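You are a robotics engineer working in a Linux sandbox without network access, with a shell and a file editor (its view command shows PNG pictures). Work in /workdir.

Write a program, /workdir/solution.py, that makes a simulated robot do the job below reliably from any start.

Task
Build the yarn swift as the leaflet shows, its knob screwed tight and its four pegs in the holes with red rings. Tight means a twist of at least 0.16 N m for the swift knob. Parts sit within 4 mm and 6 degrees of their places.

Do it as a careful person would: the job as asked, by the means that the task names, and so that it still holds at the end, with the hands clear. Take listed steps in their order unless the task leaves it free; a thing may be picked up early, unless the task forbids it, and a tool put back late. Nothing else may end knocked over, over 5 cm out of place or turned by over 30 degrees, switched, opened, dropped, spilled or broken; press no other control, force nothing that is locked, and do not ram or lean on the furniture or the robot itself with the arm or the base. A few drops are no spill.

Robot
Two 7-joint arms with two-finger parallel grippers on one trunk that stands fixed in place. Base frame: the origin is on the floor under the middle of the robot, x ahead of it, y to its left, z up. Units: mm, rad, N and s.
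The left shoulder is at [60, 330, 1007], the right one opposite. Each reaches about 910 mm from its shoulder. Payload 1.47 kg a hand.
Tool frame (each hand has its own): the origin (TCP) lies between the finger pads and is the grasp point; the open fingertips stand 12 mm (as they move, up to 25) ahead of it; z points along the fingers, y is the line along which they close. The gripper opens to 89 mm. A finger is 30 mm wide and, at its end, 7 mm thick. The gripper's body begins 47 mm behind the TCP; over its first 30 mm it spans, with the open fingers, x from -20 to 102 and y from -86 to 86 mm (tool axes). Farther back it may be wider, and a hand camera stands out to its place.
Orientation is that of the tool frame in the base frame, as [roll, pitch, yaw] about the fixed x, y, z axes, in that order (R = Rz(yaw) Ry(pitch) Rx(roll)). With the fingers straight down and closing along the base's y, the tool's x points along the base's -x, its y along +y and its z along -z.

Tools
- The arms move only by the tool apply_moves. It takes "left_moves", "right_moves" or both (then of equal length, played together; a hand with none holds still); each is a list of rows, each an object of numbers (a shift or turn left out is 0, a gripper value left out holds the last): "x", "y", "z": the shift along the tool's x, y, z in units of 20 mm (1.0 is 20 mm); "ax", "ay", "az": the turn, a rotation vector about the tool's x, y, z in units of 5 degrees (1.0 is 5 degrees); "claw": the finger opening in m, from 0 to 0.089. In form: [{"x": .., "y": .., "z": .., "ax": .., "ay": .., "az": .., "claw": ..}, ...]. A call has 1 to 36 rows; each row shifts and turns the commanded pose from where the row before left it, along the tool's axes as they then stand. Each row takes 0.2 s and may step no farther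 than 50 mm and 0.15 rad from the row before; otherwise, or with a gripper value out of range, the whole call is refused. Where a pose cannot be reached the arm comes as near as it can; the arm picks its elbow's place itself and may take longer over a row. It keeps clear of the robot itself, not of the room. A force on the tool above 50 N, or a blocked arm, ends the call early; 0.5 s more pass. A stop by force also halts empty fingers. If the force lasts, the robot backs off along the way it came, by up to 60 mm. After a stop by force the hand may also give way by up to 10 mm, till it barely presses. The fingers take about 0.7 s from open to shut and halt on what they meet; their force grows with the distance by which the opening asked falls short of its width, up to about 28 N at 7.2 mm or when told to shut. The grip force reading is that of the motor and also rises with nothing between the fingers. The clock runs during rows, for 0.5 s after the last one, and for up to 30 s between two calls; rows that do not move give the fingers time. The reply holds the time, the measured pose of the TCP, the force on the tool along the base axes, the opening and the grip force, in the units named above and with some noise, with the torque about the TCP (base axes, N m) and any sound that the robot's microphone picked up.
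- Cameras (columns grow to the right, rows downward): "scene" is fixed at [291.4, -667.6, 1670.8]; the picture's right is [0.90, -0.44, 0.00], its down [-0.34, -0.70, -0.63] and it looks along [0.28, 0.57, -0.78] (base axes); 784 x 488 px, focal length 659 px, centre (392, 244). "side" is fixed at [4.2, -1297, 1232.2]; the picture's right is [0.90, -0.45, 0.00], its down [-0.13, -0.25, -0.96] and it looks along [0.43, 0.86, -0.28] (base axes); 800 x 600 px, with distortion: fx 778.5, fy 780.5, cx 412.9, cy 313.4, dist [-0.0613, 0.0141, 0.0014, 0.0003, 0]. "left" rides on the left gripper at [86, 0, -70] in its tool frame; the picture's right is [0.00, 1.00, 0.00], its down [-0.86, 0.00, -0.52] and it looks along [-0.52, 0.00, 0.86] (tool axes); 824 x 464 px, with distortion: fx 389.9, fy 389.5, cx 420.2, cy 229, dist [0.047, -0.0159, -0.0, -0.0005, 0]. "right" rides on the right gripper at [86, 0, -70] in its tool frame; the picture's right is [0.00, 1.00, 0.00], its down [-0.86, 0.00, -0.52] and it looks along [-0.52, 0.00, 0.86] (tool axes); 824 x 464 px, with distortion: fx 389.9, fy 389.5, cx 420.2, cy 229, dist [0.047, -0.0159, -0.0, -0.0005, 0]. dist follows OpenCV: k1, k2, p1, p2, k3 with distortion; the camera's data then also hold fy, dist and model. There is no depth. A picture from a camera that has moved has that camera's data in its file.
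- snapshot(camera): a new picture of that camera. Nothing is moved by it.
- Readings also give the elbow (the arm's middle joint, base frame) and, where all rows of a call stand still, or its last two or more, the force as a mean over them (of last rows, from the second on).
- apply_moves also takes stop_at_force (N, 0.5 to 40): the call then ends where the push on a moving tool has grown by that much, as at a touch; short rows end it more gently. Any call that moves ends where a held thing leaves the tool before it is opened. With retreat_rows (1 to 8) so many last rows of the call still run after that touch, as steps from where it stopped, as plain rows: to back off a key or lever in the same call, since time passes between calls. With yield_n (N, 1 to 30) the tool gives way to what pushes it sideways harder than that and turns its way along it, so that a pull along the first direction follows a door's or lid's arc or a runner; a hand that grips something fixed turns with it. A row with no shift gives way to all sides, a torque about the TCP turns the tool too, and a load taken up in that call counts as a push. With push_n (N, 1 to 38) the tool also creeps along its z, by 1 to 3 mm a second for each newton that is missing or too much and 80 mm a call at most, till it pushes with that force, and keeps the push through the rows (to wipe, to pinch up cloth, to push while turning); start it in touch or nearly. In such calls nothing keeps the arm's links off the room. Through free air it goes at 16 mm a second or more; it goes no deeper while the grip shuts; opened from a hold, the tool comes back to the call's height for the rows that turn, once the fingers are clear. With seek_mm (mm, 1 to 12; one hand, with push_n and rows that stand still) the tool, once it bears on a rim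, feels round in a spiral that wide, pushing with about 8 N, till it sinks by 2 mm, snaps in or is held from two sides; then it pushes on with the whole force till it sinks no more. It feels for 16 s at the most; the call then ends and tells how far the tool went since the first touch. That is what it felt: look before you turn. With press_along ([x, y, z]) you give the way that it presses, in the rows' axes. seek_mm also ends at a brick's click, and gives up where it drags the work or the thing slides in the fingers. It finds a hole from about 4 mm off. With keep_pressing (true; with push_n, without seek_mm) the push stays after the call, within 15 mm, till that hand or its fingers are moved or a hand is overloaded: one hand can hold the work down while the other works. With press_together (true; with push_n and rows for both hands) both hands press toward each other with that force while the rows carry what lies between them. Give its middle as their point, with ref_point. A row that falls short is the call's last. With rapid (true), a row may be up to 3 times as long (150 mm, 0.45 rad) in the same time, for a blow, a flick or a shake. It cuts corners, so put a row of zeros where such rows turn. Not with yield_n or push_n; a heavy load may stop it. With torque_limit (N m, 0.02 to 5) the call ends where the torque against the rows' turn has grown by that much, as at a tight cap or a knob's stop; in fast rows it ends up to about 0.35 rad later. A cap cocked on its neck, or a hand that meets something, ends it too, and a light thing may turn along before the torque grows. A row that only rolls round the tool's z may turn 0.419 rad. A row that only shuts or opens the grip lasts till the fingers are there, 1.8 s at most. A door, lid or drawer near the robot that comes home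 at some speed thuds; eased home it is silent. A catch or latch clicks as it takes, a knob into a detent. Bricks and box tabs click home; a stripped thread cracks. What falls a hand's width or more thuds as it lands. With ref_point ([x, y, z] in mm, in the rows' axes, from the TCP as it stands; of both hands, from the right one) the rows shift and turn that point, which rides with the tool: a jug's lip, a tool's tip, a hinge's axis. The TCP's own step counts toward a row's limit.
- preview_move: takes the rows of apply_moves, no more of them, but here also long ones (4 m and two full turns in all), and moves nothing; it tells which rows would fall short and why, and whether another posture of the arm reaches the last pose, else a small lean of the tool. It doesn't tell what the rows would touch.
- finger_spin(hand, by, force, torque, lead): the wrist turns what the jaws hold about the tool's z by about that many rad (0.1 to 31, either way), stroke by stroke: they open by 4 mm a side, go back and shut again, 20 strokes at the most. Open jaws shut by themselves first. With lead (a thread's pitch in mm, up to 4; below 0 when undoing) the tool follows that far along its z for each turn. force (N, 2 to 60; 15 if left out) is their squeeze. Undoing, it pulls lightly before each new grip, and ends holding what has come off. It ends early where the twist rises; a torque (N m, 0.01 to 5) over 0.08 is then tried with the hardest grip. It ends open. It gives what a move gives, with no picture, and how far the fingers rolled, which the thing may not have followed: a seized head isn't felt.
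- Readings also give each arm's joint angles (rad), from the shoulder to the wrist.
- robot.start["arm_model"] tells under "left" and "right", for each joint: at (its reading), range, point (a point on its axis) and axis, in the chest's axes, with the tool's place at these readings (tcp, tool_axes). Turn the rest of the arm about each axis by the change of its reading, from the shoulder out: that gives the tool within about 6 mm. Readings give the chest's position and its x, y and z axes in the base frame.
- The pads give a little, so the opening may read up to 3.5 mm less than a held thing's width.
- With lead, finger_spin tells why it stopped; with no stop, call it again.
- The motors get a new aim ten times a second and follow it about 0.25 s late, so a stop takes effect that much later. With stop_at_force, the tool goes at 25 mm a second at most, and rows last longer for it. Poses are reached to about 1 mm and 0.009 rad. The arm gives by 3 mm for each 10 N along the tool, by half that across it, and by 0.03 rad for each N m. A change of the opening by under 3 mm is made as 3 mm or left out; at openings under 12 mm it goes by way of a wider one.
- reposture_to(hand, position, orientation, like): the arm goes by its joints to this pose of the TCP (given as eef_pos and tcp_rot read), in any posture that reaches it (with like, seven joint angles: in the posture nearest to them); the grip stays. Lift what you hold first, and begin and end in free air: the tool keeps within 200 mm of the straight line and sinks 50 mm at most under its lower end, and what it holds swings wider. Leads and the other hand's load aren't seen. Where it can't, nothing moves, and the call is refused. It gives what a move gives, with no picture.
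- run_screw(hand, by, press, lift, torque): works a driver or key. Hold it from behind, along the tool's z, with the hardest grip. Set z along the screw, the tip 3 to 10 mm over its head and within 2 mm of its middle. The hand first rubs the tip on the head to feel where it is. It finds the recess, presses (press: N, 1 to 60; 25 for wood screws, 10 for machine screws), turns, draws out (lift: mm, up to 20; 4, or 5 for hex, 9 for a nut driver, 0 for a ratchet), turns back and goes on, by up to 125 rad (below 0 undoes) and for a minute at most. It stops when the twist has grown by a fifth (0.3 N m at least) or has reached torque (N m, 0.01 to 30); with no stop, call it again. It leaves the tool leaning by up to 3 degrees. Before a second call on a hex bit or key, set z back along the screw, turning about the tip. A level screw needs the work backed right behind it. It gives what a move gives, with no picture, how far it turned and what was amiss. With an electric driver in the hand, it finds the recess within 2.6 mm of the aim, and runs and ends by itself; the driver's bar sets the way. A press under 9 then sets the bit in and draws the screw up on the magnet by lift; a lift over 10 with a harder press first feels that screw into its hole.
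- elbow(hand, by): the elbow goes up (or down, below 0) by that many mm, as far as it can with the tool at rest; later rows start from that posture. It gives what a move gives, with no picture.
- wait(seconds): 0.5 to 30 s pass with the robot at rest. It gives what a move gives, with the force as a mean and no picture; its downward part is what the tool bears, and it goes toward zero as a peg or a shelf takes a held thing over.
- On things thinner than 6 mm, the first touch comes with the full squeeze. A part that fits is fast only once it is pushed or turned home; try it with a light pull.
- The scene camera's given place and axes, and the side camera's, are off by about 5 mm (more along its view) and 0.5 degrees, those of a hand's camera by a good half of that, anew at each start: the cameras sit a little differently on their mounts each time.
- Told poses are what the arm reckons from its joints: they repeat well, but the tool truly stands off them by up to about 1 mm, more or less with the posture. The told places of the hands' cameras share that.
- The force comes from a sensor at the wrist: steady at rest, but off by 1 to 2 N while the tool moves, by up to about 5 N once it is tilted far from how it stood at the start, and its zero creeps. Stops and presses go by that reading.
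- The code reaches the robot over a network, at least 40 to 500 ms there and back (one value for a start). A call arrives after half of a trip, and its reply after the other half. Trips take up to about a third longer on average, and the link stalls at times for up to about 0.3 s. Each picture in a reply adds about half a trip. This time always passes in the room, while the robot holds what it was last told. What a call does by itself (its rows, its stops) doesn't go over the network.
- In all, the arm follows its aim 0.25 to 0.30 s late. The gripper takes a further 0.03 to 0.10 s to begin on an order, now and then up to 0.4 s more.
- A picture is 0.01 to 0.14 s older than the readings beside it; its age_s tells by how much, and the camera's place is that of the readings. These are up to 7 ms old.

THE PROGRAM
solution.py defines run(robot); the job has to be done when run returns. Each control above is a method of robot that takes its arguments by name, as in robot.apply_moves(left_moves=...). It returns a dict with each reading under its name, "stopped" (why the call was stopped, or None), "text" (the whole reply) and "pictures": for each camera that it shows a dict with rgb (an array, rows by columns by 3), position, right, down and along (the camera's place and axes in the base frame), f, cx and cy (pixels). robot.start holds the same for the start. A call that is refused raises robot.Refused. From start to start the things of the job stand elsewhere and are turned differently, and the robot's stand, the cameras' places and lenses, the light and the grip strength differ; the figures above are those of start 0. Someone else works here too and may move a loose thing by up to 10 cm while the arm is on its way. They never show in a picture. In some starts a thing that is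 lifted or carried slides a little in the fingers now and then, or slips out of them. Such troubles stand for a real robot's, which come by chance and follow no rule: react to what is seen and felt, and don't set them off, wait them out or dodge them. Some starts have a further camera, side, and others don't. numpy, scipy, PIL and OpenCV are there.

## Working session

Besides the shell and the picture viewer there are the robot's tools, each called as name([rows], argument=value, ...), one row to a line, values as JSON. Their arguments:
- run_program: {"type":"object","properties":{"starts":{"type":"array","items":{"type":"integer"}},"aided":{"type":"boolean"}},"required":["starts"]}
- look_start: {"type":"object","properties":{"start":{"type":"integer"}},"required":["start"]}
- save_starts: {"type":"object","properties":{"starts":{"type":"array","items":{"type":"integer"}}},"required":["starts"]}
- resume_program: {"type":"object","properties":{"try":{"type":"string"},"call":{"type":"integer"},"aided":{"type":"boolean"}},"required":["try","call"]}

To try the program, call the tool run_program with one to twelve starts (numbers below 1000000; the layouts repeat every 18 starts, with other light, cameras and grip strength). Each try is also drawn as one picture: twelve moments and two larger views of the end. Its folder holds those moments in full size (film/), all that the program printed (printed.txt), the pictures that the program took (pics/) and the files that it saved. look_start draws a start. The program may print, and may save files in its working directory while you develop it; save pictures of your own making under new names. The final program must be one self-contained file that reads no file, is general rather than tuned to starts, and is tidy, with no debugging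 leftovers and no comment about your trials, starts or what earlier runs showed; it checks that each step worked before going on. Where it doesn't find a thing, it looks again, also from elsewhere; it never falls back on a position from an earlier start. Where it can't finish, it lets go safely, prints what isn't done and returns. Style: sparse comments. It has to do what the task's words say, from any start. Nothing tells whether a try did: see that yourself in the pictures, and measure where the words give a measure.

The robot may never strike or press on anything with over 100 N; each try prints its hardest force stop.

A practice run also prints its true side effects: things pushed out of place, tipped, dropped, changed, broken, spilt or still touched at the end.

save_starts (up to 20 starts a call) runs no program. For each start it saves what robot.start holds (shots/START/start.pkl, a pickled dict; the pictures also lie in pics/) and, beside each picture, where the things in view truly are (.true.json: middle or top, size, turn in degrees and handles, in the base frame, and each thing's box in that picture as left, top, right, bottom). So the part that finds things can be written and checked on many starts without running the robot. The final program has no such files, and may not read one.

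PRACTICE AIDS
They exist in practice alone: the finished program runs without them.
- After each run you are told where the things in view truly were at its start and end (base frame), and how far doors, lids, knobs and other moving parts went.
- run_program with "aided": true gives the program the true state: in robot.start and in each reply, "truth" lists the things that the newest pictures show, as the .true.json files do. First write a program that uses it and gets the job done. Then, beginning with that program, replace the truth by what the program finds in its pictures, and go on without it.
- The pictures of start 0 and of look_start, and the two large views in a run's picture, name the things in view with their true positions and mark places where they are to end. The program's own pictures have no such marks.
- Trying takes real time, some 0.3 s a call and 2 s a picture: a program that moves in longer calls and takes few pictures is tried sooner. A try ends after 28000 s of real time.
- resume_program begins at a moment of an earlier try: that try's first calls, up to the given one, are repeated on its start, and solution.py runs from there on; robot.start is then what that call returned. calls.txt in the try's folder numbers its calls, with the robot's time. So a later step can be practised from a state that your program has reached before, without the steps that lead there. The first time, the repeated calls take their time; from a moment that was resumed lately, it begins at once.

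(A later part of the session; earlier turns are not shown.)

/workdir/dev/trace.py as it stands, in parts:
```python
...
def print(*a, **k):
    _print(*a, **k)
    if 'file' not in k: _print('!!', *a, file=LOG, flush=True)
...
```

View /workdir/runs/058_start143/film.png

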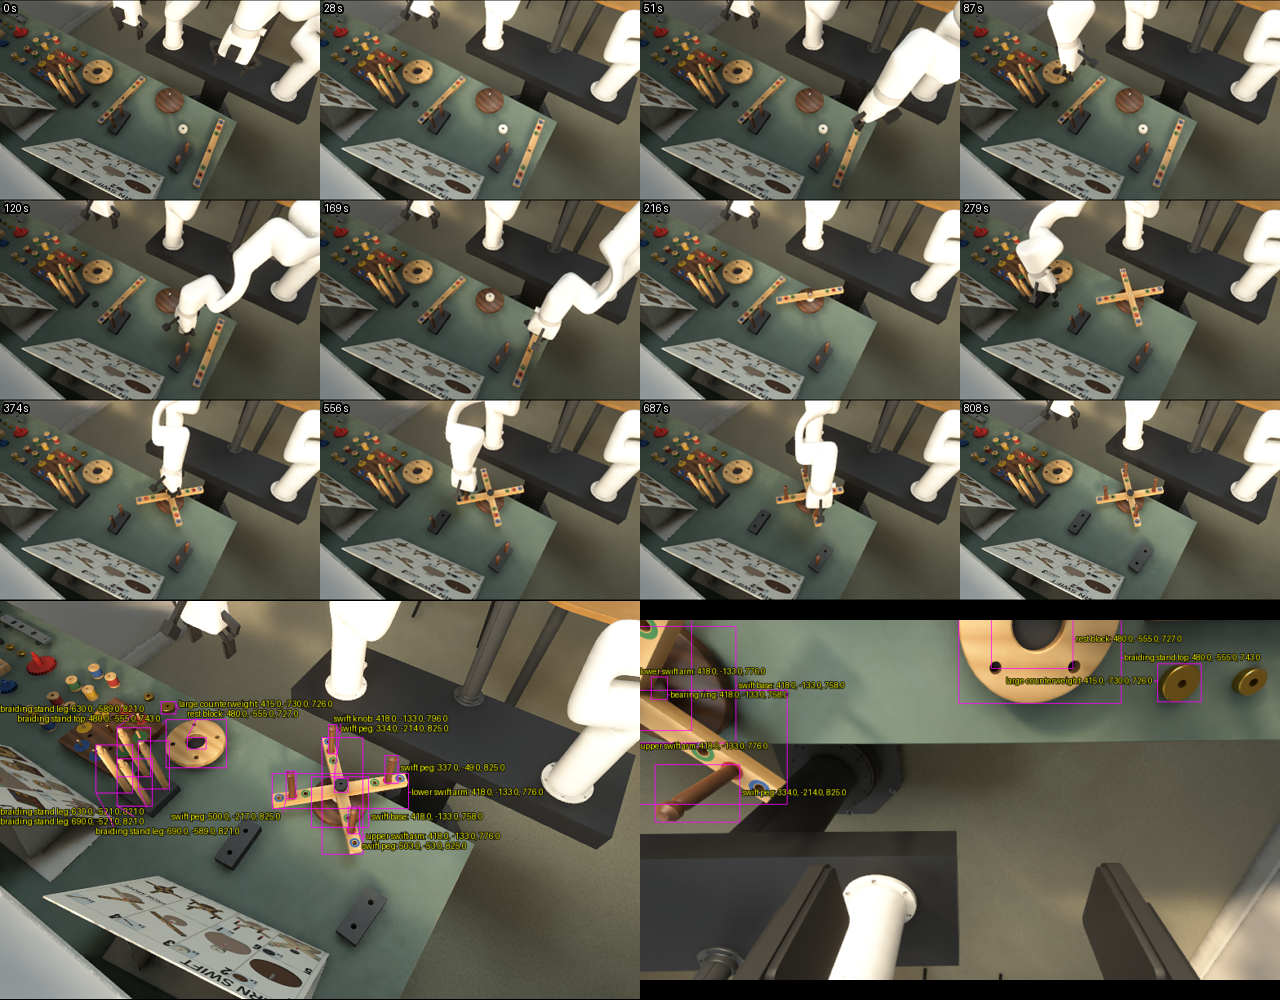

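run_program(starts=[148,149,150,151,152,153,154,155,156,157,158,159])

```text
start 148: the program ran to its end; ended at 698 s after 329 calls; force stops 0; side effects: none; picture: runs/059_start148/film.png
truly, at the start (base frame, mm): swift base middle [617.0, -94.0, 758.0], turned 89.0 degrees; bearing ring middle [433.0, -36.0, 728.0], turned -123.0 degrees; lower swift arm middle [584.0, 110.0, 730.0], turned 2.0 degrees; upper swift arm middle [579.0, -340.0, 730.0], turned -1.0 degrees; swift peg middle [554.0, 43.0, 783.0], turned -91.0 degrees; swift peg middle [618.0, 42.0, 783.0], turned -91.0 degrees; swift peg middle [533.0, -274.0, 783.0], turned -79.0 degrees; swift peg middle [596.0, -262.0, 783.0], turned -79.0 degrees; swift knob middle [452.0, -274.0, 729.0], turned 85.0 degrees; peg block middle [586.0, 43.0, 732.0], turned -91.0 degrees; peg block middle [564.0, -268.0, 732.0], turned -79.0 degrees
truly, at the end (base frame, mm): swift base middle [616.0, -94.0, 758.0], turned 89.0 degrees; bearing ring middle [616.0, -94.0, 758.0], turned -143.0 degrees; lower swift arm middle [616.0, -94.0, 776.0], turned 50.0 degrees; upper swift arm middle [616.0, -94.0, 776.0], turned -40.0 degrees; swift peg middle [706.0, -170.0, 825.0], turned -119.0 degrees; swift peg middle [527.0, -18.0, 825.0], turned -97.0 degrees; swift peg middle [541.0, -184.0, 825.0], turned 1.0 degrees; swift peg middle [691.0, -5.0, 825.0], turned -57.0 degrees; swift knob middle [616.0, -94.0, 796.0], turned -23.0 degrees; braiding stand top middle [530.0, -555.0, 743.0], turned -90.0 degrees; rest block middle [530.0, -555.0, 727.0], turned -90.0 degrees; braiding stand leg middle [680.0, -521.0, 821.0], turned -90.0 degrees; braiding stand leg middle [680.0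, -589.0, 821.0], turned -90.0 degrees; braiding stand leg middle [740.0, -521.0, 821.0], turned -90.0 degrees; large counterweight middle [465.0, -730.0, 726.0], turned -90.0 degrees; peg block middle [564.0, -268.0, 732.0], turned -79.0 degrees
The swift is built, its knob is tight and its four pegs are in the red-ringed holes.

start 149: the program ran to its end; ended at 792 s after 328 calls; force stops 0; side effects: none; picture: runs/059_start149/film.png
truly, at the start (base frame, mm): swift base middle [591.0, -53.0, 758.0], turned 142.0 degrees; bearing ring middle [428.0, 73.0, 728.0], turned -85.0 degrees; lower swift arm middle [568.0, 186.0, 730.0], turned 175.0 degrees; upper swift arm middle [615.0, -317.0, 730.0], turned 5.0 degrees; swift peg middle [551.0, 97.0, 783.0], turned -76.0 degrees; swift peg middle [613.0, 112.0, 783.0], turned -76.0 degrees; swift peg middle [480.0, -203.0, 783.0], turned -107.0 degrees; swift peg middle [541.0, -222.0, 783.0], turned -107.0 degrees; swift knob middle [368.0, -19.0, 729.0], turned 114.0 degrees; peg block middle [511.0, -213.0, 732.0], turned -107.0 degrees; peg block middle [582.0, 104.0, 732.0], turned -76.0 degrees; braiding stand leg middle [630.0, -471.0, 821.0], turned -90.0 degrees; braiding stand top middle [480.0, -505.0, 743.0], turned -90.0 degrees; rest block middle [480.0, -505.0, 727.0], turned -90.0 degrees; braiding stand leg middle [690.0, -471.0, 821.0], turned -90.0 degrees
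truly, at the end (base frame, mm): swift base middle [591.0, -54.0, 758.0], turned 142.0 degrees; bearing ring middle [591.0, -53.0, 758.0], turned -84.0 degrees; lower swift arm middle [591.0, -54.0, 776.0], turned 124.0 degrees; upper swift arm middle [591.0, -53.0, 776.0], turned 34.0 degrees; swift peg middle [526.0, 43.0, 825.0], turned -83.0 degrees; swift peg middle [495.0, -119.0, 825.0], turned -100.0 degrees; swift peg middle [688.0, 12.0, 825.0], turned -103.0 degrees; swift peg middle [657.0, -150.0, 825.0], turned -83.0 degrees; swift knob middle [591.0, -54.0, 796.0], turned 130.0 degrees; braiding stand top middle [480.0, -505.0, 743.0], turned -90.0 degrees; braiding stand leg middle [630.0, -471.0, 821.0], turned -90.0 degrees; braiding stand leg middle [630.0, -539.0, 821.0], turned -90.0 degrees; rest block middle [480.0, -505.0, 727.0], turned -90.0 degrees; braiding stand leg middle [690.0, -471.0, 821.0], turned -90.0 degrees; braiding stand leg middle [690.0, -539.0, 821.0], turned -90.0 degrees; large counterweight middle [415.0, -680.0, 726.0], turned -90.0 degrees
The swift is built, its knob is tight and its four pegs are in the red-ringed holes.

start 150: the program ran to its end; ended at 820 s after 314 calls; force stops 0; side effects: none; picture: runs/059_start150/film.png
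truly, at the start (base frame, mm): swift base middle [472.0, -66.0, 758.0], turned -89.0 degrees; bearing ring middle [610.0, -35.0, 728.0], turned 104.0 degrees; lower swift arm middle [526.0, 219.0, 730.0], turned 179.0 degrees; upper swift arm middle [483.0, -318.0, 730.0], turned -20.0 degrees; swift peg middle [571.0, 130.0, 783.0], turned -126.0 degrees; swift peg middle [623.0, 93.0, 783.0], turned -126.0 degrees; swift peg middle [475.0, -187.0, 783.0], turned -95.0 degrees; swift peg middle [539.0, -192.0, 783.0], turned -95.0 degrees; swift knob middle [603.0, -106.0, 729.0], turned 20.0 degrees; peg block middle [507.0, -190.0, 732.0], turned -95.0 degrees; peg block middle [597.0, 112.0, 732.0], turned -126.0 degrees; braiding stand leg middle [580.0, -471.0, 821.0], turned -90.0 degrees; leaflet middle [799.0, -159.0, 853.0], turned -82.0 degrees; braiding stand leg middle [640.0, -471.0, 821.0], turned -90.0 degrees
truly, at the end (base frame, mm): swift base middle [473.0, -66.0, 758.0], turned -89.0 degrees; bearing ring middle [472.0, -66.0, 758.0], turned 124.0 degrees; lower swift arm middle [472.0, -66.0, 776.0], turned 139.0 degrees; upper swift arm middle [472.0, -66.0, 776.0], turned 49.0 degrees; swift peg middle [549.0, 23.0, 825.0], turned -142.0 degrees; swift peg middle [384.0, 11.0, 825.0], turned 105.0 degrees; swift peg middle [396.0, -154.0, 825.0], turned -97.0 degrees; swift peg middle [561.0, -142.0, 825.0], turned -142.0 degrees; swift knob middle [473.0, -66.0, 796.0], turned 9.0 degrees; braiding stand leg middle [580.0, -471.0, 821.0], turned -90.0 degrees; braiding stand leg middle [580.0, -539.0, 821.0], turned -90.0 degrees; braiding stand top middle [430.0, -505.0, 743.0], turned -90.0 degrees; rest block middle [430.0, -505.0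, 727.0], turned -90.0 degrees; braiding stand leg middle [640.0, -471.0, 821.0], turned -90.0 degrees; braiding stand leg middle [640.0, -539.0, 821.0], turned -90.0 degrees; leg block middle [610.0, -505.0, 733.0], turned -90.0 degrees
The swift is built, its knob is tight and its four pegs are in the red-ringed holes.

start 151: the program ran to its end; ended at 788 s after 335 calls; force stops 0; side effects: none; picture: runs/059_start151/film.png
truly, at the start (base frame, mm): swift base middle [595.0, -78.0, 758.0], turned 178.0 degrees; bearing ring middle [488.0, 63.0, 728.0], turned 74.0 degrees; lower swift arm middle [554.0, 146.0, 730.0], turned -1.0 degrees; upper swift arm middle [415.0, -145.0, 730.0], turned -96.0 degrees; swift peg middle [591.0, 80.0, 783.0], turned -103.0 degrees; swift peg middle [653.0, 66.0, 783.0], turned -103.0 degrees; swift peg middle [615.0, -263.0, 783.0], turned -84.0 degrees; swift peg middle [679.0, -256.0, 783.0], turned -84.0 degrees; swift knob middle [596.0, -191.0, 729.0], turned 147.0 degrees; peg block middle [622.0, 73.0, 732.0], turned -103.0 degrees; peg block middle [647.0, -260.0, 732.0], turned -84.0 degrees; leaflet middle [855.0, -58.0, 853.0], turned -86.0 degrees; braiding stand leg middle [630.0, -521.0, 821.0], turned -90.0 degrees
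truly, at the end (base frame, mm): swift base middle [595.0, -78.0, 758.0], turned 178.0 degrees; bearing ring middle [594.0, -78.0, 758.0], turned 33.0 degrees; lower swift arm middle [594.0, -79.0, 776.0], turned -52.0 degrees; upper swift arm middle [594.0, -79.0, 776.0], turned -142.0 degrees; swift peg middle [523.0, 14.0, 825.0], turned -110.0 degrees; swift peg middle [501.0, -150.0, 825.0], turned -123.0 degrees; swift peg middle [666.0, -171.0, 825.0], turned -67.0 degrees; swift peg middle [687.0, -7.0, 825.0], turned -47.0 degrees; swift knob middle [595.0, -78.0, 796.0], turned 90.0 degrees; braiding stand top middle [480.0, -555.0, 743.0], turned -90.0 degrees; braiding stand leg middle [630.0, -521.0, 821.0], turned -90.0 degrees; rest block middle [480.0, -555.0, 727.0], turned -90.0 degrees; braiding stand leg middle [630.0, -589.0, 821.0], turned -90.0 degrees; braiding stand leg middle [690.0, -521.0, 821.0], turned -90.0 degrees; braiding stand leg middle [690.0, -589.0, 821.0], turned -90.0 degrees; large counterweight middle [415.0, -730.0, 726.0], turned -90.0 degrees
The swift is built, its knob is tight and its four pegs are in the red-ringed holes.

start 152: the program ran to its end; ended at 820 s after 403 calls; force stops 0; side effects: none; picture: runs/059_start152/film.png
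truly, at the start (base frame, mm): swift base middle [427.0, 6.0, 758.0], turned 179.0 degrees; bearing ring middle [453.0, -135.0, 728.0], turned -89.0 degrees; lower swift arm middle [598.0, 152.0, 730.0], turned 0.0 degrees; upper swift arm middle [524.0, -347.0, 730.0], turned 157.0 degrees; swift peg middle [563.0, -66.0, 783.0], turned -58.0 degrees; swift peg middle [617.0, -32.0, 783.0], turned -58.0 degrees; swift peg middle [458.0, -200.0, 783.0], turned -88.0 degrees; swift peg middle [522.0, -198.0, 783.0], turned -88.0 degrees; swift knob middle [639.0, -169.0, 729.0], turned -37.0 degrees; peg block middle [490.0, -199.0, 732.0], turned -88.0 degrees; peg block middle [590.0, -49.0, 732.0], turned -58.0 degrees; braiding stand leg middle [630.0, -521.0, 821.0], turned -90.0 degrees
truly, at the end (base frame, mm): swift base middle [427.0, 5.0, 758.0], turned 177.0 degrees; bearing ring middle [427.0, 5.0, 758.0], turned -140.0 degrees; lower swift arm middle [427.0, 5.0, 776.0], turned -66.0 degrees; upper swift arm middle [427.0, 5.0, 776.0], turned -156.0 degrees; swift peg middle [380.0, 113.0, 825.0], turned -33.0 degrees; swift peg middle [474.0, -102.0, 825.0], turned -74.0 degrees; swift peg middle [320.0, -41.0, 825.0], turned -122.0 degrees; swift peg middle [535.0, 52.0, 825.0], turned -65.0 degrees; swift knob middle [427.0, 5.0, 796.0], turned -29.0 degrees; braiding stand top middle [480.0, -555.0, 743.0], turned -90.0 degrees; braiding stand leg middle [630.0, -521.0, 821.0], turned -90.0 degrees; rest block middle [480.0, -555.0, 727.0], turned -90.0 degrees; braiding stand leg middle [630.0, -589.0, 821.0], turned -90.0 degrees; braiding stand leg middle [690.0, -521.0, 821.0], turned -90.0 degrees; braiding stand leg middle [690.0, -589.0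, 821.0], turned -90.0 degrees; large counterweight middle [415.0, -730.0, 726.0], turned -90.0 degrees
Setback: the lower arm is not between the fingers.
Setback: the upper arm has slipped out of the fingers.
The swift is built, its knob is tight and its four pegs are in the red-ringed holes.

start 153: the program ran to its end; ended at 726 s after 333 calls; force stops 0; side effects: none; picture: runs/059_start153/film.png
truly, at the start (base frame, mm): swift base middle [602.0, -63.0, 758.0], turned 156.0 degrees; bearing ring middle [528.0, 134.0, 728.0], turned 11.0 degrees; lower swift arm middle [589.0, 212.0, 730.0], turned 0.0 degrees; upper swift arm middle [577.0, -332.0, 730.0], turned 15.0 degrees; swift peg middle [620.0, 113.0, 783.0], turned -111.0 degrees; swift peg middle [680.0, 90.0, 783.0], turned -111.0 degrees; swift peg middle [582.0, -218.0, 783.0], turned -91.0 degrees; swift peg middle [646.0, -219.0, 783.0], turned -91.0 degrees; swift knob middle [456.0, -94.0, 729.0], turned 76.0 degrees; peg block middle [650.0, 102.0, 732.0], turned -111.0 degrees; peg block middle [614.0, -219.0, 732.0], turned -91.0 degrees; braiding stand leg middle [630.0, -471.0, 821.0], turned -90.0 degrees; braiding stand top middle [480.0, -505.0, 743.0], turned -90.0 degrees
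truly, at the end (base frame, mm): swift base middle [602.0, -63.0, 758.0], turned 155.0 degrees; bearing ring middle [602.0, -63.0, 758.0], turned 0.0 degrees; lower swift arm middle [602.0, -64.0, 776.0], turned -51.0 degrees; upper swift arm middle [602.0, -63.0, 776.0], turned 39.0 degrees; swift peg middle [694.0, 10.0, 825.0], turned -122.0 degrees; swift peg middle [529.0, 28.0, 825.0], turned -122.0 degrees; swift peg middle [511.0, -137.0, 825.0], turned -83.0 degrees; swift peg middle [675.0, -155.0, 825.0], turned -83.0 degrees; swift knob middle [602.0, -63.0, 796.0], turned 90.0 degrees; braiding stand top middle [480.0, -505.0, 743.0], turned -90.0 degrees; braiding stand leg middle [630.0, -471.0, 821.0], turned -90.0 degrees; braiding stand leg middle [630.0, -539.0, 821.0], turned -90.0 degrees; rest block middle [480.0, -505.0, 727.0], turned -90.0 degrees; braiding stand leg middle [690.0, -471.0, 821.0], turned -90.0 degrees; braiding stand leg middle [690.0, -539.0, 821.0], turned -90.0 degrees; large counterweight middle [415.0, -680.0, 726.0], turned -90.0 degrees
The swift is built, its knob is tight and its four pegs are in the red-ringed holes.

start 154: the program ran to its end; ended at 765 s after 382 calls; force stops 0; side effects: none; picture: runs/059_start154/film.png
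truly, at the start (base frame, mm): swift base middle [674.0, -105.0, 758.0], turned 133.0 degrees; bearing ring middle [494.0, -62.0, 728.0], turned 142.0 degrees; lower swift arm middle [597.0, 143.0, 730.0], turned -3.0 degrees; upper swift arm middle [619.0, -400.0, 730.0], turned -9.0 degrees; swift peg middle [533.0, 53.0, 783.0], turned -74.0 degrees; swift peg middle [595.0, 70.0, 783.0], turned -74.0 degrees; swift peg middle [605.0, -281.0, 783.0], turned -84.0 degrees; swift peg middle [668.0, -274.0, 783.0], turned -84.0 degrees; swift knob middle [487.0, -202.0, 729.0], turned 165.0 degrees; peg block middle [564.0, 62.0, 732.0], turned -74.0 degrees; peg block middle [637.0, -278.0, 732.0], turned -84.0 degrees; braiding stand leg middle [680.0, -521.0, 821.0], turned -90.0 degrees; braiding stand top middle [530.0, -555.0, 743.0], turned -90.0 degrees; rest block middle [530.0, -555.0, 727.0], turned -90.0 degrees; braiding stand leg middle [740.0, -521.0, 821.0], turned -90.0 degrees; braiding stand leg middle [680.0, -589.0, 821.0], turned -90.0 degrees
truly, at the end (base frame, mm): swift base middle [674.0, -106.0, 758.0], turned 133.0 degrees; bearing ring middle [674.0, -106.0, 758.0], turned 142.0 degrees; lower swift arm middle [674.0, -106.0, 776.0], turned -35.0 degrees; upper swift arm middle [674.0, -105.0, 776.0], turned 56.0 degrees; swift peg middle [740.0, -9.0, 825.0], turned -66.0 degrees; swift peg middle [770.0, -172.0, 825.0], turned -116.0 degrees; swift peg middle [579.0, -39.0, 825.0], turned -23.0 degrees; swift peg middle [609.0, -202.0, 825.0], turned -82.0 degrees; swift knob middle [674.0, -106.0, 796.0], turned 168.0 degrees; braiding stand top middle [530.0, -555.0, 743.0], turned -90.0 degrees; rest block middle [530.0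, -555.0, 727.0], turned -90.0 degrees; braiding stand leg middle [680.0, -521.0, 821.0], turned -90.0 degrees; braiding stand leg middle [680.0, -589.0, 821.0], turned -90.0 degrees; large counterweight middle [465.0, -730.0, 726.0], turned -90.0 degrees; braiding stand leg middle [740.0, -521.0, 821.0], turned -90.0 degrees; braiding stand leg middle [740.0, -589.0, 821.0], turned -90.0 degrees
Setback: the upper arm has slipped out of the fingers.
The swift is built, its knob is tight and its four pegs are in the red-ringed holes.

start 155: the program ran to its end; ended at 673 s after 317 calls; force stops 0; side effects: none; picture: runs/059_start155/film.png
truly, at the start (base frame, mm): swift base middle [548.0, -60.0, 758.0], turned -87.0 degrees; bearing ring middle [583.0, 198.0, 728.0], turned -33.0 degrees; lower swift arm middle [661.0, 18.0, 730.0], turned 89.0 degrees; upper swift arm middle [554.0, -301.0, 730.0], turned -169.0 degrees; swift peg middle [470.0, 90.0, 783.0], turned -74.0 degrees; swift peg middle [532.0, 108.0, 783.0], turned -74.0 degrees; swift peg middle [547.0, -205.0, 783.0], turned -91.0 degrees; swift peg middle [611.0, -206.0, 783.0], turned -91.0 degrees; swift knob middle [389.0, 59.0, 729.0], turned 27.0 degrees; peg block middle [501.0, 99.0, 732.0], turned -74.0 degrees; peg block middle [579.0, -205.0, 732.0], turned -91.0 degrees; braiding stand leg middle [630.0, -471.0, 821.0], turned -90.0 degrees
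truly, at the end (base frame, mm): swift base middle [548.0, -60.0, 758.0], turned -87.0 degrees; bearing ring middle [548.0, -60.0, 758.0], turned -83.0 degrees; lower swift arm middle [548.0, -60.0, 776.0], turned 162.0 degrees; upper swift arm middle [548.0, -60.0, 776.0], turned -108.0 degrees; swift peg middle [660.0, -96.0, 825.0], turned -92.0 degrees; swift peg middle [512.0, -171.0, 825.0], turned -135.0 degrees; swift peg middle [584.0, 52.0, 825.0], turned -46.0 degrees; swift peg middle [437.0, -24.0, 825.0], turned -65.0 degrees; swift knob middle [548.0, -60.0, 796.0], turned 35.0 degrees; braiding stand top middle [480.0, -505.0, 743.0], turned -90.0 degrees; braiding stand leg middle [630.0, -471.0, 821.0], turned -90.0 degrees; braiding stand leg middle [630.0, -539.0, 821.0], turned -90.0 degrees; rest block middle [480.0, -505.0, 727.0], turned -90.0 degrees; braiding stand leg middle [690.0, -471.0, 821.0], turned -90.0 degrees; braiding stand leg middle [690.0, -539.0, 821.0], turned -90.0 degrees; large counterweight middle [415.0, -680.0, 726.0], turned -90.0 degrees
The swift is built, its knob is tight and its four pegs are in the red-ringed holes.

start 156: the program ran to its end; ended at 809 s after 353 calls; force stops 0; side effects: none; picture: runs/059_start156/film.png
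truly, at the start (base frame, mm): swift base middle [569.0, -80.0, 758.0], turned -75.0 degrees; bearing ring middle [401.0, -205.0, 728.0], turned -160.0 degrees; lower swift arm middle [535.0, 157.0, 730.0], turned -3.0 degrees; upper swift arm middle [577.0, -334.0, 730.0], turned 175.0 degrees; swift peg middle [617.0, 65.0, 783.0], turned -100.0 degrees; swift peg middle [680.0, 54.0, 783.0], turned -100.0 degrees; swift peg middle [522.0, -229.0, 783.0], turned -103.0 degrees; swift peg middle [584.0, -243.0, 783.0], turned -103.0 degrees; swift knob middle [430.0, 68.0, 729.0], turned 34.0 degrees; peg block middle [648.0, 59.0, 732.0], turned -100.0 degrees; peg block middle [553.0, -236.0, 732.0], turned -103.0 degrees
truly, at the end (base frame, mm): swift base middle [567.0, -79.0, 758.0], turned -75.0 degrees; bearing ring middle [567.0, -79.0, 758.0], turned -141.0 degrees; lower swift arm middle [567.0, -79.0, 776.0], turned -67.0 degrees; upper swift arm middle [567.0, -79.0, 776.0], turned -157.0 degrees; swift peg middle [459.0, -124.0, 825.0], turned -124.0 degrees; swift peg middle [521.0, 29.0, 825.0], turned -177.0 degrees; swift peg middle [675.0, -34.0, 825.0], turned -93.0 degrees; swift peg middle [613.0, -187.0, 825.0], turned -123.0 degrees; swift knob middle [567.0, -79.0, 796.0], turned 40.0 degrees; braiding stand top middle [480.0, -555.0, 743.0], turned -90.0 degrees; braiding stand leg middle [630.0, -521.0, 821.0], turned -90.0 degrees; rest block middle [480.0, -555.0, 727.0], turned -90.0 degrees; braiding stand leg middle [630.0, -589.0, 821.0], turned -90.0 degrees; braiding stand leg middle [690.0, -521.0, 821.0], turned -90.0 degrees; braiding stand leg middle [690.0, -589.0, 821.0], turned -90.0 degrees; large counterweight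 middle [415.0, -730.0, 726.0], turned -90.0 degrees
The swift is built, its knob is tight and its four pegs are in the red-ringed holes.

start 157: the program ran to its end; ended at 805 s after 324 calls; force stops 0; side effects: none; picture: runs/059_start157/film.png
truly, at the start (base frame, mm): swift base middle [570.0, 32.0, 758.0], turned -74.0 degrees; bearing ring middle [706.0, 91.0, 728.0], turned -126.0 degrees; lower swift arm middle [603.0, 293.0, 730.0], turned 0.0 degrees; upper swift arm middle [562.0, -236.0, 730.0], turned -179.0 degrees; swift peg middle [567.0, 221.0, 783.0], turned -113.0 degrees; swift peg middle [626.0, 197.0, 783.0], turned -113.0 degrees; swift peg middle [638.0, -111.0, 783.0], turned -92.0 degrees; swift peg middle [702.0, -113.0, 783.0], turned -92.0 degrees; swift knob middle [559.0, -107.0, 729.0], turned -2.0 degrees; peg block middle [596.0, 209.0, 732.0], turned -113.0 degrees; braiding stand leg middle [680.0, -371.0, 821.0], turned -90.0 degrees; braiding stand top middle [530.0, -405.0, 743.0], turned -90.0 degrees; peg block middle [670.0, -112.0, 732.0], turned -92.0 degrees; rest block middle [530.0, -405.0, 727.0], turned -90.0 degrees; braiding stand leg middle [680.0, -439.0, 821.0], turned -90.0 degrees; braiding stand leg middle [740.0, -371.0, 821.0], turned -90.0 degrees
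truly, at the end (base frame, mm): swift base middle [570.0, 32.0, 758.0], turned -75.0 degrees; bearing ring middle [569.0, 31.0, 758.0], turned -138.0 degrees; lower swift arm middle [569.0, 32.0, 776.0], turned -36.0 degrees; upper swift arm middle [569.0, 31.0, 776.0], turned -126.0 degrees; swift peg middle [637.0, 127.0, 825.0], turned -117.0 degrees; swift peg middle [501.0, -63.0, 825.0], turned -115.0 degrees; swift peg middle [664.0, -37.0, 825.0], turned -96.0 degrees; swift peg middle [475.0, 100.0, 825.0], turned 1.0 degrees; swift knob middle [570.0, 32.0, 796.0], turned -97.0 degrees; braiding stand top middle [530.0, -405.0, 743.0], turned -90.0 degrees; large counterweight middle [465.0, -580.0, 726.0], turned -90.0 degrees; rest block middle [530.0, -405.0, 727.0], turned -90.0 degrees; braiding stand leg middle [680.0, -439.0, 821.0], turned -90.0 degrees; braiding stand leg middle [680.0, -371.0, 821.0], turned -90.0 degrees; braiding stand leg middle [740.0, -439.0, 821.0], turned -90.0 degrees; braiding stand base middle [630.0, -625.0, 747.0], turned -90.0 degrees
The swift is built, its knob is tight and its four pegs are in the red-ringed holes.

start 158: the program ran to its end; ended at 832 s after 333 calls; force stops 0; side effects: none; picture: runs/059_start158/film.png
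truly, at the start (base frame, mm): swift base middle [616.0, -87.0, 758.0], turned 70.0 degrees; bearing ring middle [487.0, -279.0, 728.0], turned -13.0 degrees; lower swift arm middle [633.0, 162.0, 730.0], turned -6.0 degrees; upper swift arm middle [592.0, -362.0, 730.0], turned -171.0 degrees; swift peg middle [660.0, 65.0, 783.0], turned -93.0 degrees; swift peg middle [724.0, 62.0, 783.0], turned -93.0 degrees; swift peg middle [616.0, -257.0, 783.0], turned -90.0 degrees; swift peg middle [680.0, -257.0, 783.0], turned -90.0 degrees; swift knob middle [473.0, -75.0, 729.0], turned -140.0 degrees; peg block middle [648.0, -257.0, 732.0], turned -90.0 degrees; braiding stand leg middle [680.0, -521.0, 821.0], turned -90.0 degrees; braiding stand top middle [530.0, -555.0, 743.0], turned -90.0 degrees; rest block middle [530.0, -555.0, 727.0], turned -90.0 degrees; braiding stand leg middle [740.0, -521.0, 821.0], turned -90.0 degrees; peg block middle [692.0, 63.0, 732.0], turned -93.0 degrees; braiding stand leg middle [680.0, -589.0, 821.0], turned -90.0 degrees
truly, at the end (base frame, mm): swift base middle [616.0, -87.0, 758.0], turned 68.0 degrees; bearing ring middle [616.0, -87.0, 758.0], turned 45.0 degrees; lower swift arm middle [616.0, -87.0, 776.0], turned -57.0 degrees; upper swift arm middle [616.0, -88.0, 776.0], turned -147.0 degrees; swift peg middle [518.0, -152.0, 825.0], turned -114.0 degrees; swift peg middle [713.0, -23.0, 825.0], turned -94.0 degrees; swift peg middle [680.0, -185.0, 825.0], turned -92.0 degrees; swift peg middle [551.0, 10.0, 825.0], turned 61.0 degrees; swift knob middle [616.0, -87.0, 796.0], turned -104.0 degrees; braiding stand top middle [530.0, -555.0, 743.0], turned -90.0 degrees; rest block middle [530.0, -555.0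, 727.0], turned -90.0 degrees; braiding stand leg middle [680.0, -521.0, 821.0], turned -90.0 degrees; braiding stand leg middle [680.0, -589.0, 821.0], turned -90.0 degrees; large counterweight middle [465.0, -730.0, 726.0], turned -90.0 degrees; braiding stand leg middle [740.0, -521.0, 821.0], turned -90.0 degrees; braiding stand leg middle [740.0, -589.0, 821.0], turned -90.0 degrees
The swift is built, its knob is tight and its four pegs are in the red-ringed holes.

start 159: the program ran to its end; ended at 752 s after 366 calls; force stops 0; side effects: none; picture: runs/059_start159/film.png
truly, at the start (base frame, mm): swift base middle [554.0, -72.0, 758.0], turned 10.0 degrees; bearing ring middle [437.0, -267.0, 728.0], turned 168.0 degrees; lower swift arm middle [561.0, 207.0, 730.0], turned -4.0 degrees; upper swift arm middle [569.0, -357.0, 730.0], turned -169.0 degrees; swift peg middle [631.0, 93.0, 783.0], turned -80.0 degrees; swift peg middle [694.0, 104.0, 783.0], turned -80.0 degrees; swift peg middle [536.0, -241.0, 783.0], turned -76.0 degrees; swift peg middle [599.0, -226.0, 783.0], turned -76.0 degrees; swift knob middle [401.0, 17.0, 729.0], turned 53.0 degrees; peg block middle [568.0, -233.0, 732.0], turned -76.0 degrees; braiding stand leg middle [630.0, -471.0, 821.0], turned -90.0 degrees; braiding stand leg middle [690.0, -471.0, 821.0], turned -90.0 degrees; braiding stand leg middle [630.0, -539.0, 821.0], turned -90.0 degrees; leaflet middle [856.0, -181.0, 853.0], turned -91.0 degrees; braiding stand leg middle [690.0, -539.0, 821.0], turned -90.0 degrees; leg block middle [660.0, -505.0, 733.0], turned -90.0 degrees
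truly, at the end (base frame, mm): swift base middle [554.0, -72.0, 758.0], turned 6.0 degrees; bearing ring middle [554.0, -72.0, 758.0], turned -125.0 degrees; lower swift arm middle [554.0, -72.0, 776.0], turned -52.0 degrees; upper swift arm middle [554.0, -72.0, 776.0], turned -143.0 degrees; swift peg middle [461.0, -142.0, 825.0], turned -109.0 degrees; swift peg middle [647.0, -1.0, 825.0], turned -93.0 degrees; swift peg middle [483.0, 21.0, 825.0], turned -26.0 degrees; swift peg middle [626.0, -164.0, 825.0], turned -67.0 degrees; swift knob middle [554.0, -72.0, 796.0], turned 52.0 degrees; braiding stand top middle [480.0, -505.0, 743.0], turned -90.0 degrees; braiding stand leg middle [630.0, -471.0, 821.0], turned -90.0 degrees; braiding stand leg middle [630.0, -539.0, 821.0], turned -90.0 degrees; rest block middle [480.0, -505.0, 727.0], turned -90.0 degrees; braiding stand leg middle [690.0, -471.0, 821.0], turned -90.0 degrees; braiding stand leg middle [690.0, -539.0, 821.0], turned -90.0 degrees; large counterweight middle [415.0, -680.0, 726.0], turned -90.0 degrees
Setback: the upper arm is not between the fingers.
The swift is built, its knob is tight and its four pegs are in the red-ringed holes.
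```

View /workdir/runs/059_start152/film.png

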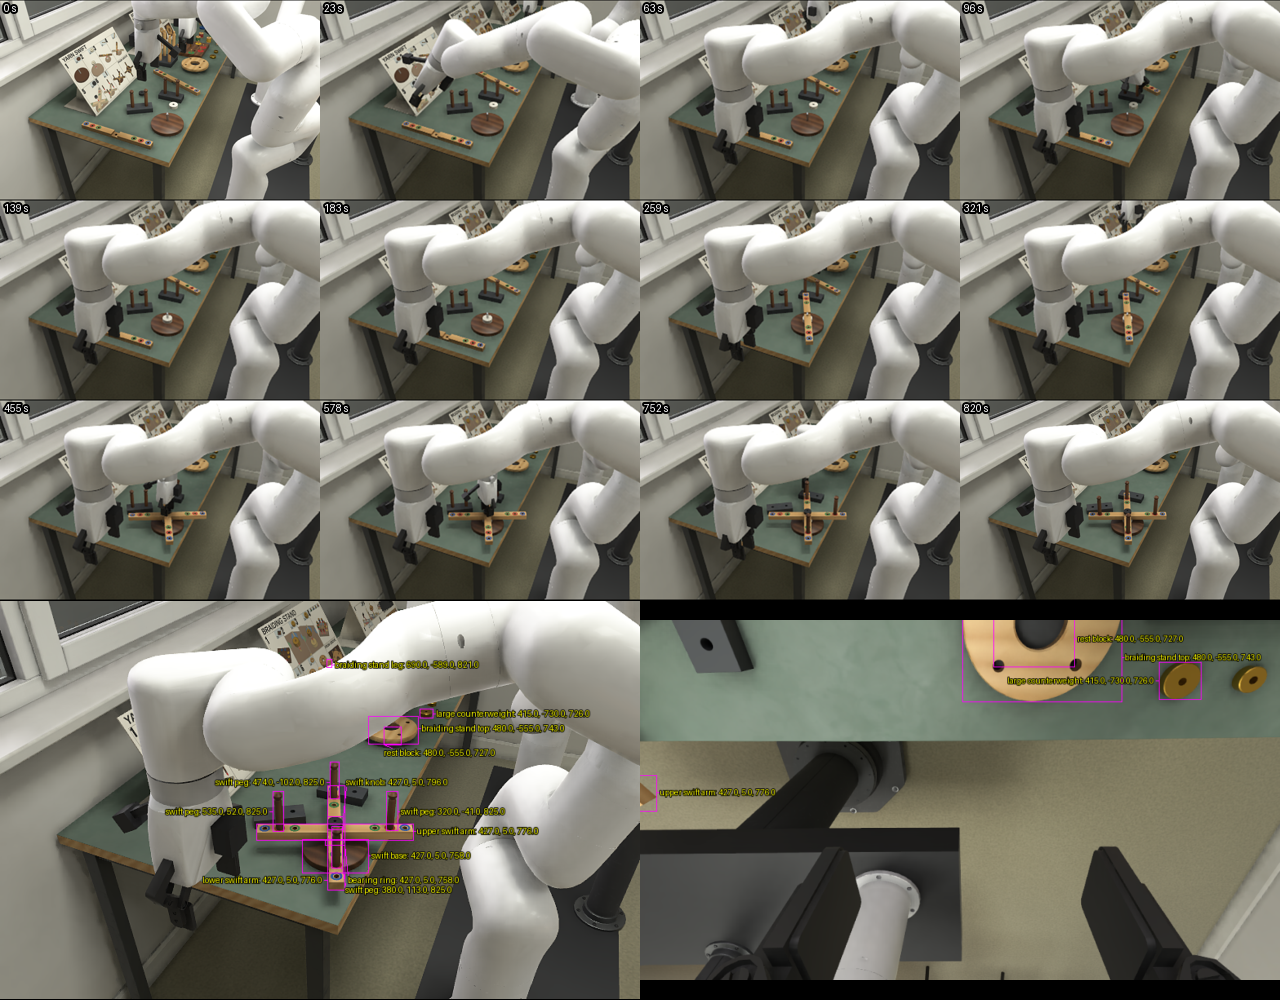

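View /workdir/runs/059_start154/film.png

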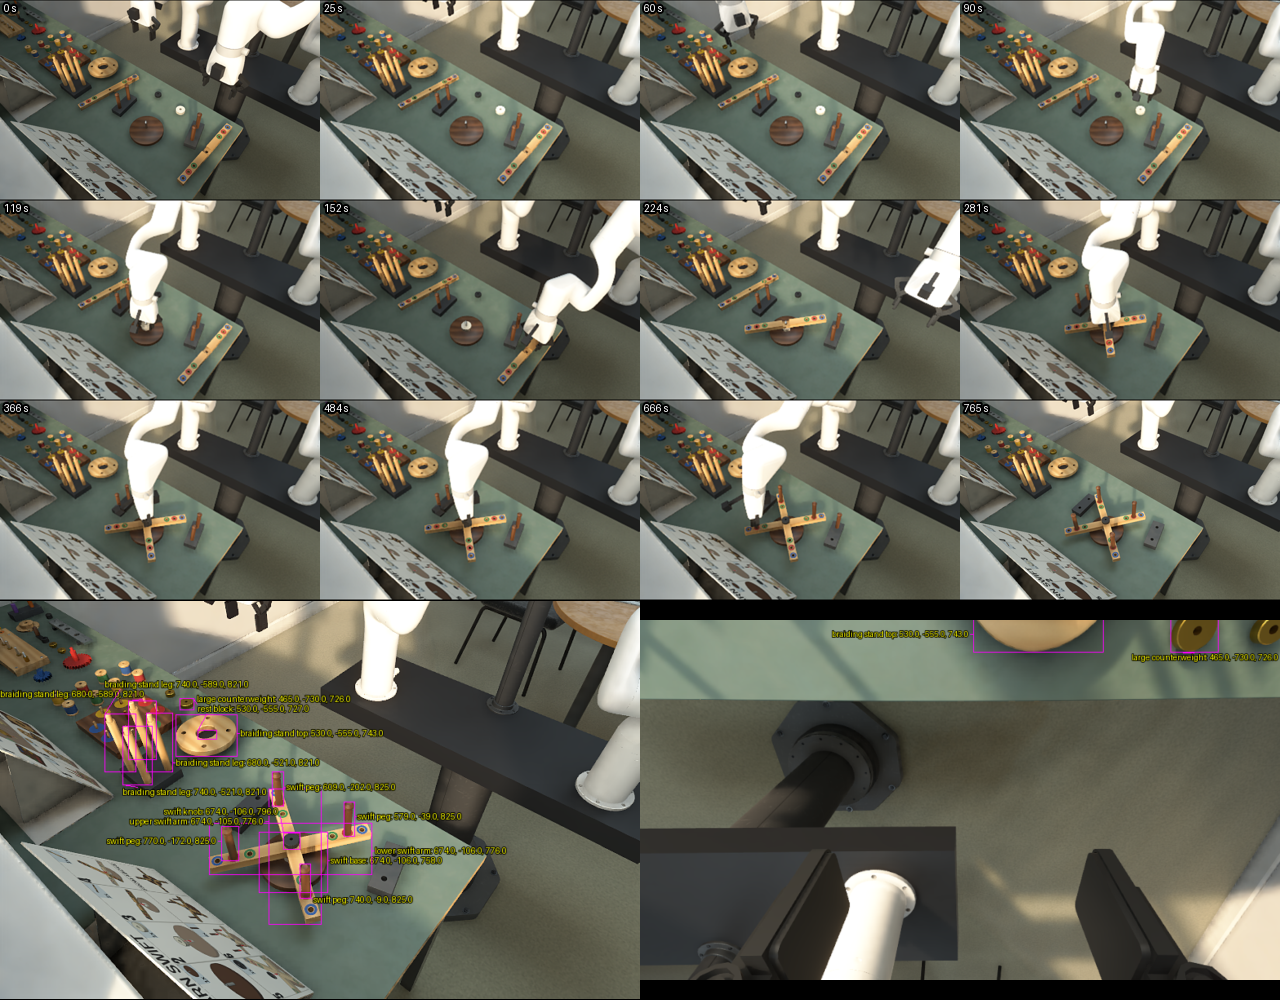

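View /workdir/runs/059_start159/film.png

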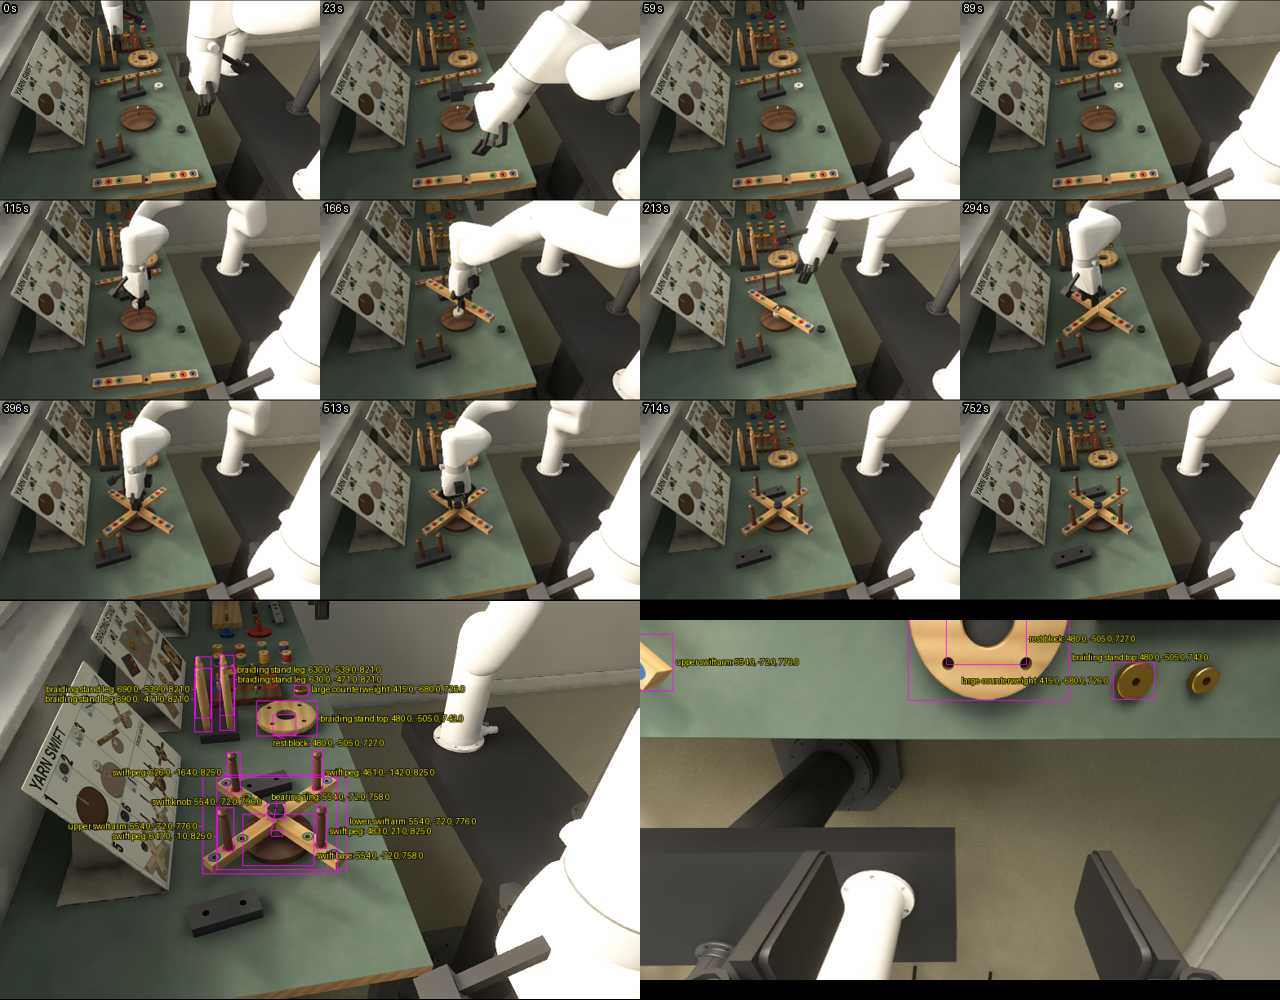

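```bash
cd /workdir; md5sum solution.py runs/058_start1*/solution.py runs/059_start1*/solution.py | awk '{print $1}' | sort | uniq -c
python3 - <<'EOF'
import numpy as np
E={136:((674,-106),-45,46,[(591,-23),(592,-189),(757,-189),(756,-23)]),137:((546,-58),155,-115,[(652,-107),(595,47),(439,-10),(497,-165)]),
138:((569,-79),-62,-152,[(465,-134),(514,24),(624,-183),(672,-24)]),139:((571,32),-38,-128,[(642,125),(478,103),(499,-61),(664,-40)]),
140:((616,-87),-51,-140,[(542,4),(706,-13),(690,-178),(526,-161)]),141:((554,-72),-52,-142,[(482,21),(461,-144),(646,-1),(625,-164)]),
142:((681,2),59,-31,[(741,103),(580,63),(620,-98),(781,-58)]),143:((418,-133),-46,44,[(334,-214),(337,-49),(500,-217),(503,-53)]),
144:((671,-42),-59,31,[(610,58),(771,18),(731,-142),(570,-102)]),145:((543,-128),-43,-133,[(623,-42),(629,-208),(464,-213),(458,-48)]),
146:((632,-35),-55,35,[(698,-131),(728,33),(536,-102),(565,62)]),147:((555,-44),-65,25,[(449,-93),(661,6),(505,62),(605,-150)]),
148:((616,-94),50,-40,[(706,-170),(527,-18),(541,-184),(691,-5)]),149:((591,-54),124,34,[(526,43),(495,-119),(688,12),(657,-150)]),
150:((473,-66),139,49,[(549,23),(384,11),(396,-154),(561,-142)]),151:((595,-78),-52,-142,[(523,14),(501,-150),(666,-171),(687,-7)]),
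152:((427,5),-66,-156,[(380,113),(474,-102),(320,-41),(535,52)]),153:((602,-63),-51,39,[(694,10),(529,28),(511,-137),(675,-155)]),
154:((674,-106),-35,56,[(740,-9),(770,-172),(579,-39),(609,-202)]),155:((548,-60),162,-108,[(660,-96),(512,-171),(584,52),(437,-24)]),
156:((567,-79),-67,-157,[(459,-124),(521,29),(675,-34),(613,-187)]),157:((570,32),-36,-126,[(637,127),(501,-63),(664,-37),(475,100)]),
158:((616,-87),-57,-147,[(518,-152),(713,-23),(680,-185),(551,10)]),159:((554,-72),-52,-143,[(461,-142),(647,-1),(483,21),(626,-164)])}
worst=0;sq=0
for s,(c,a,b,P) in E.items():
    H=np.array(c)+117*np.array([[np.cos(t),np.sin(t)] for t in np.radians([a,a+180,b,b+180])])
    d=np.linalg.norm(H[:,None]-np.array(P)[None],axis=2); assert len(set(d.argmin(1)))==4
    worst=max(worst,d.min(1).max()); sq=max(sq,abs((a-b)%180-90))
print(len(E),'tries; worst peg offset from its red hole %.1f mm; worst out of square %d deg'%(worst,sq))
EOF
```

```text
     25 7144a48bb87e8c811d5f86a43d825000
24 tries; worst peg offset from its red hole 1.8 mm; worst out of square 1 deg
```

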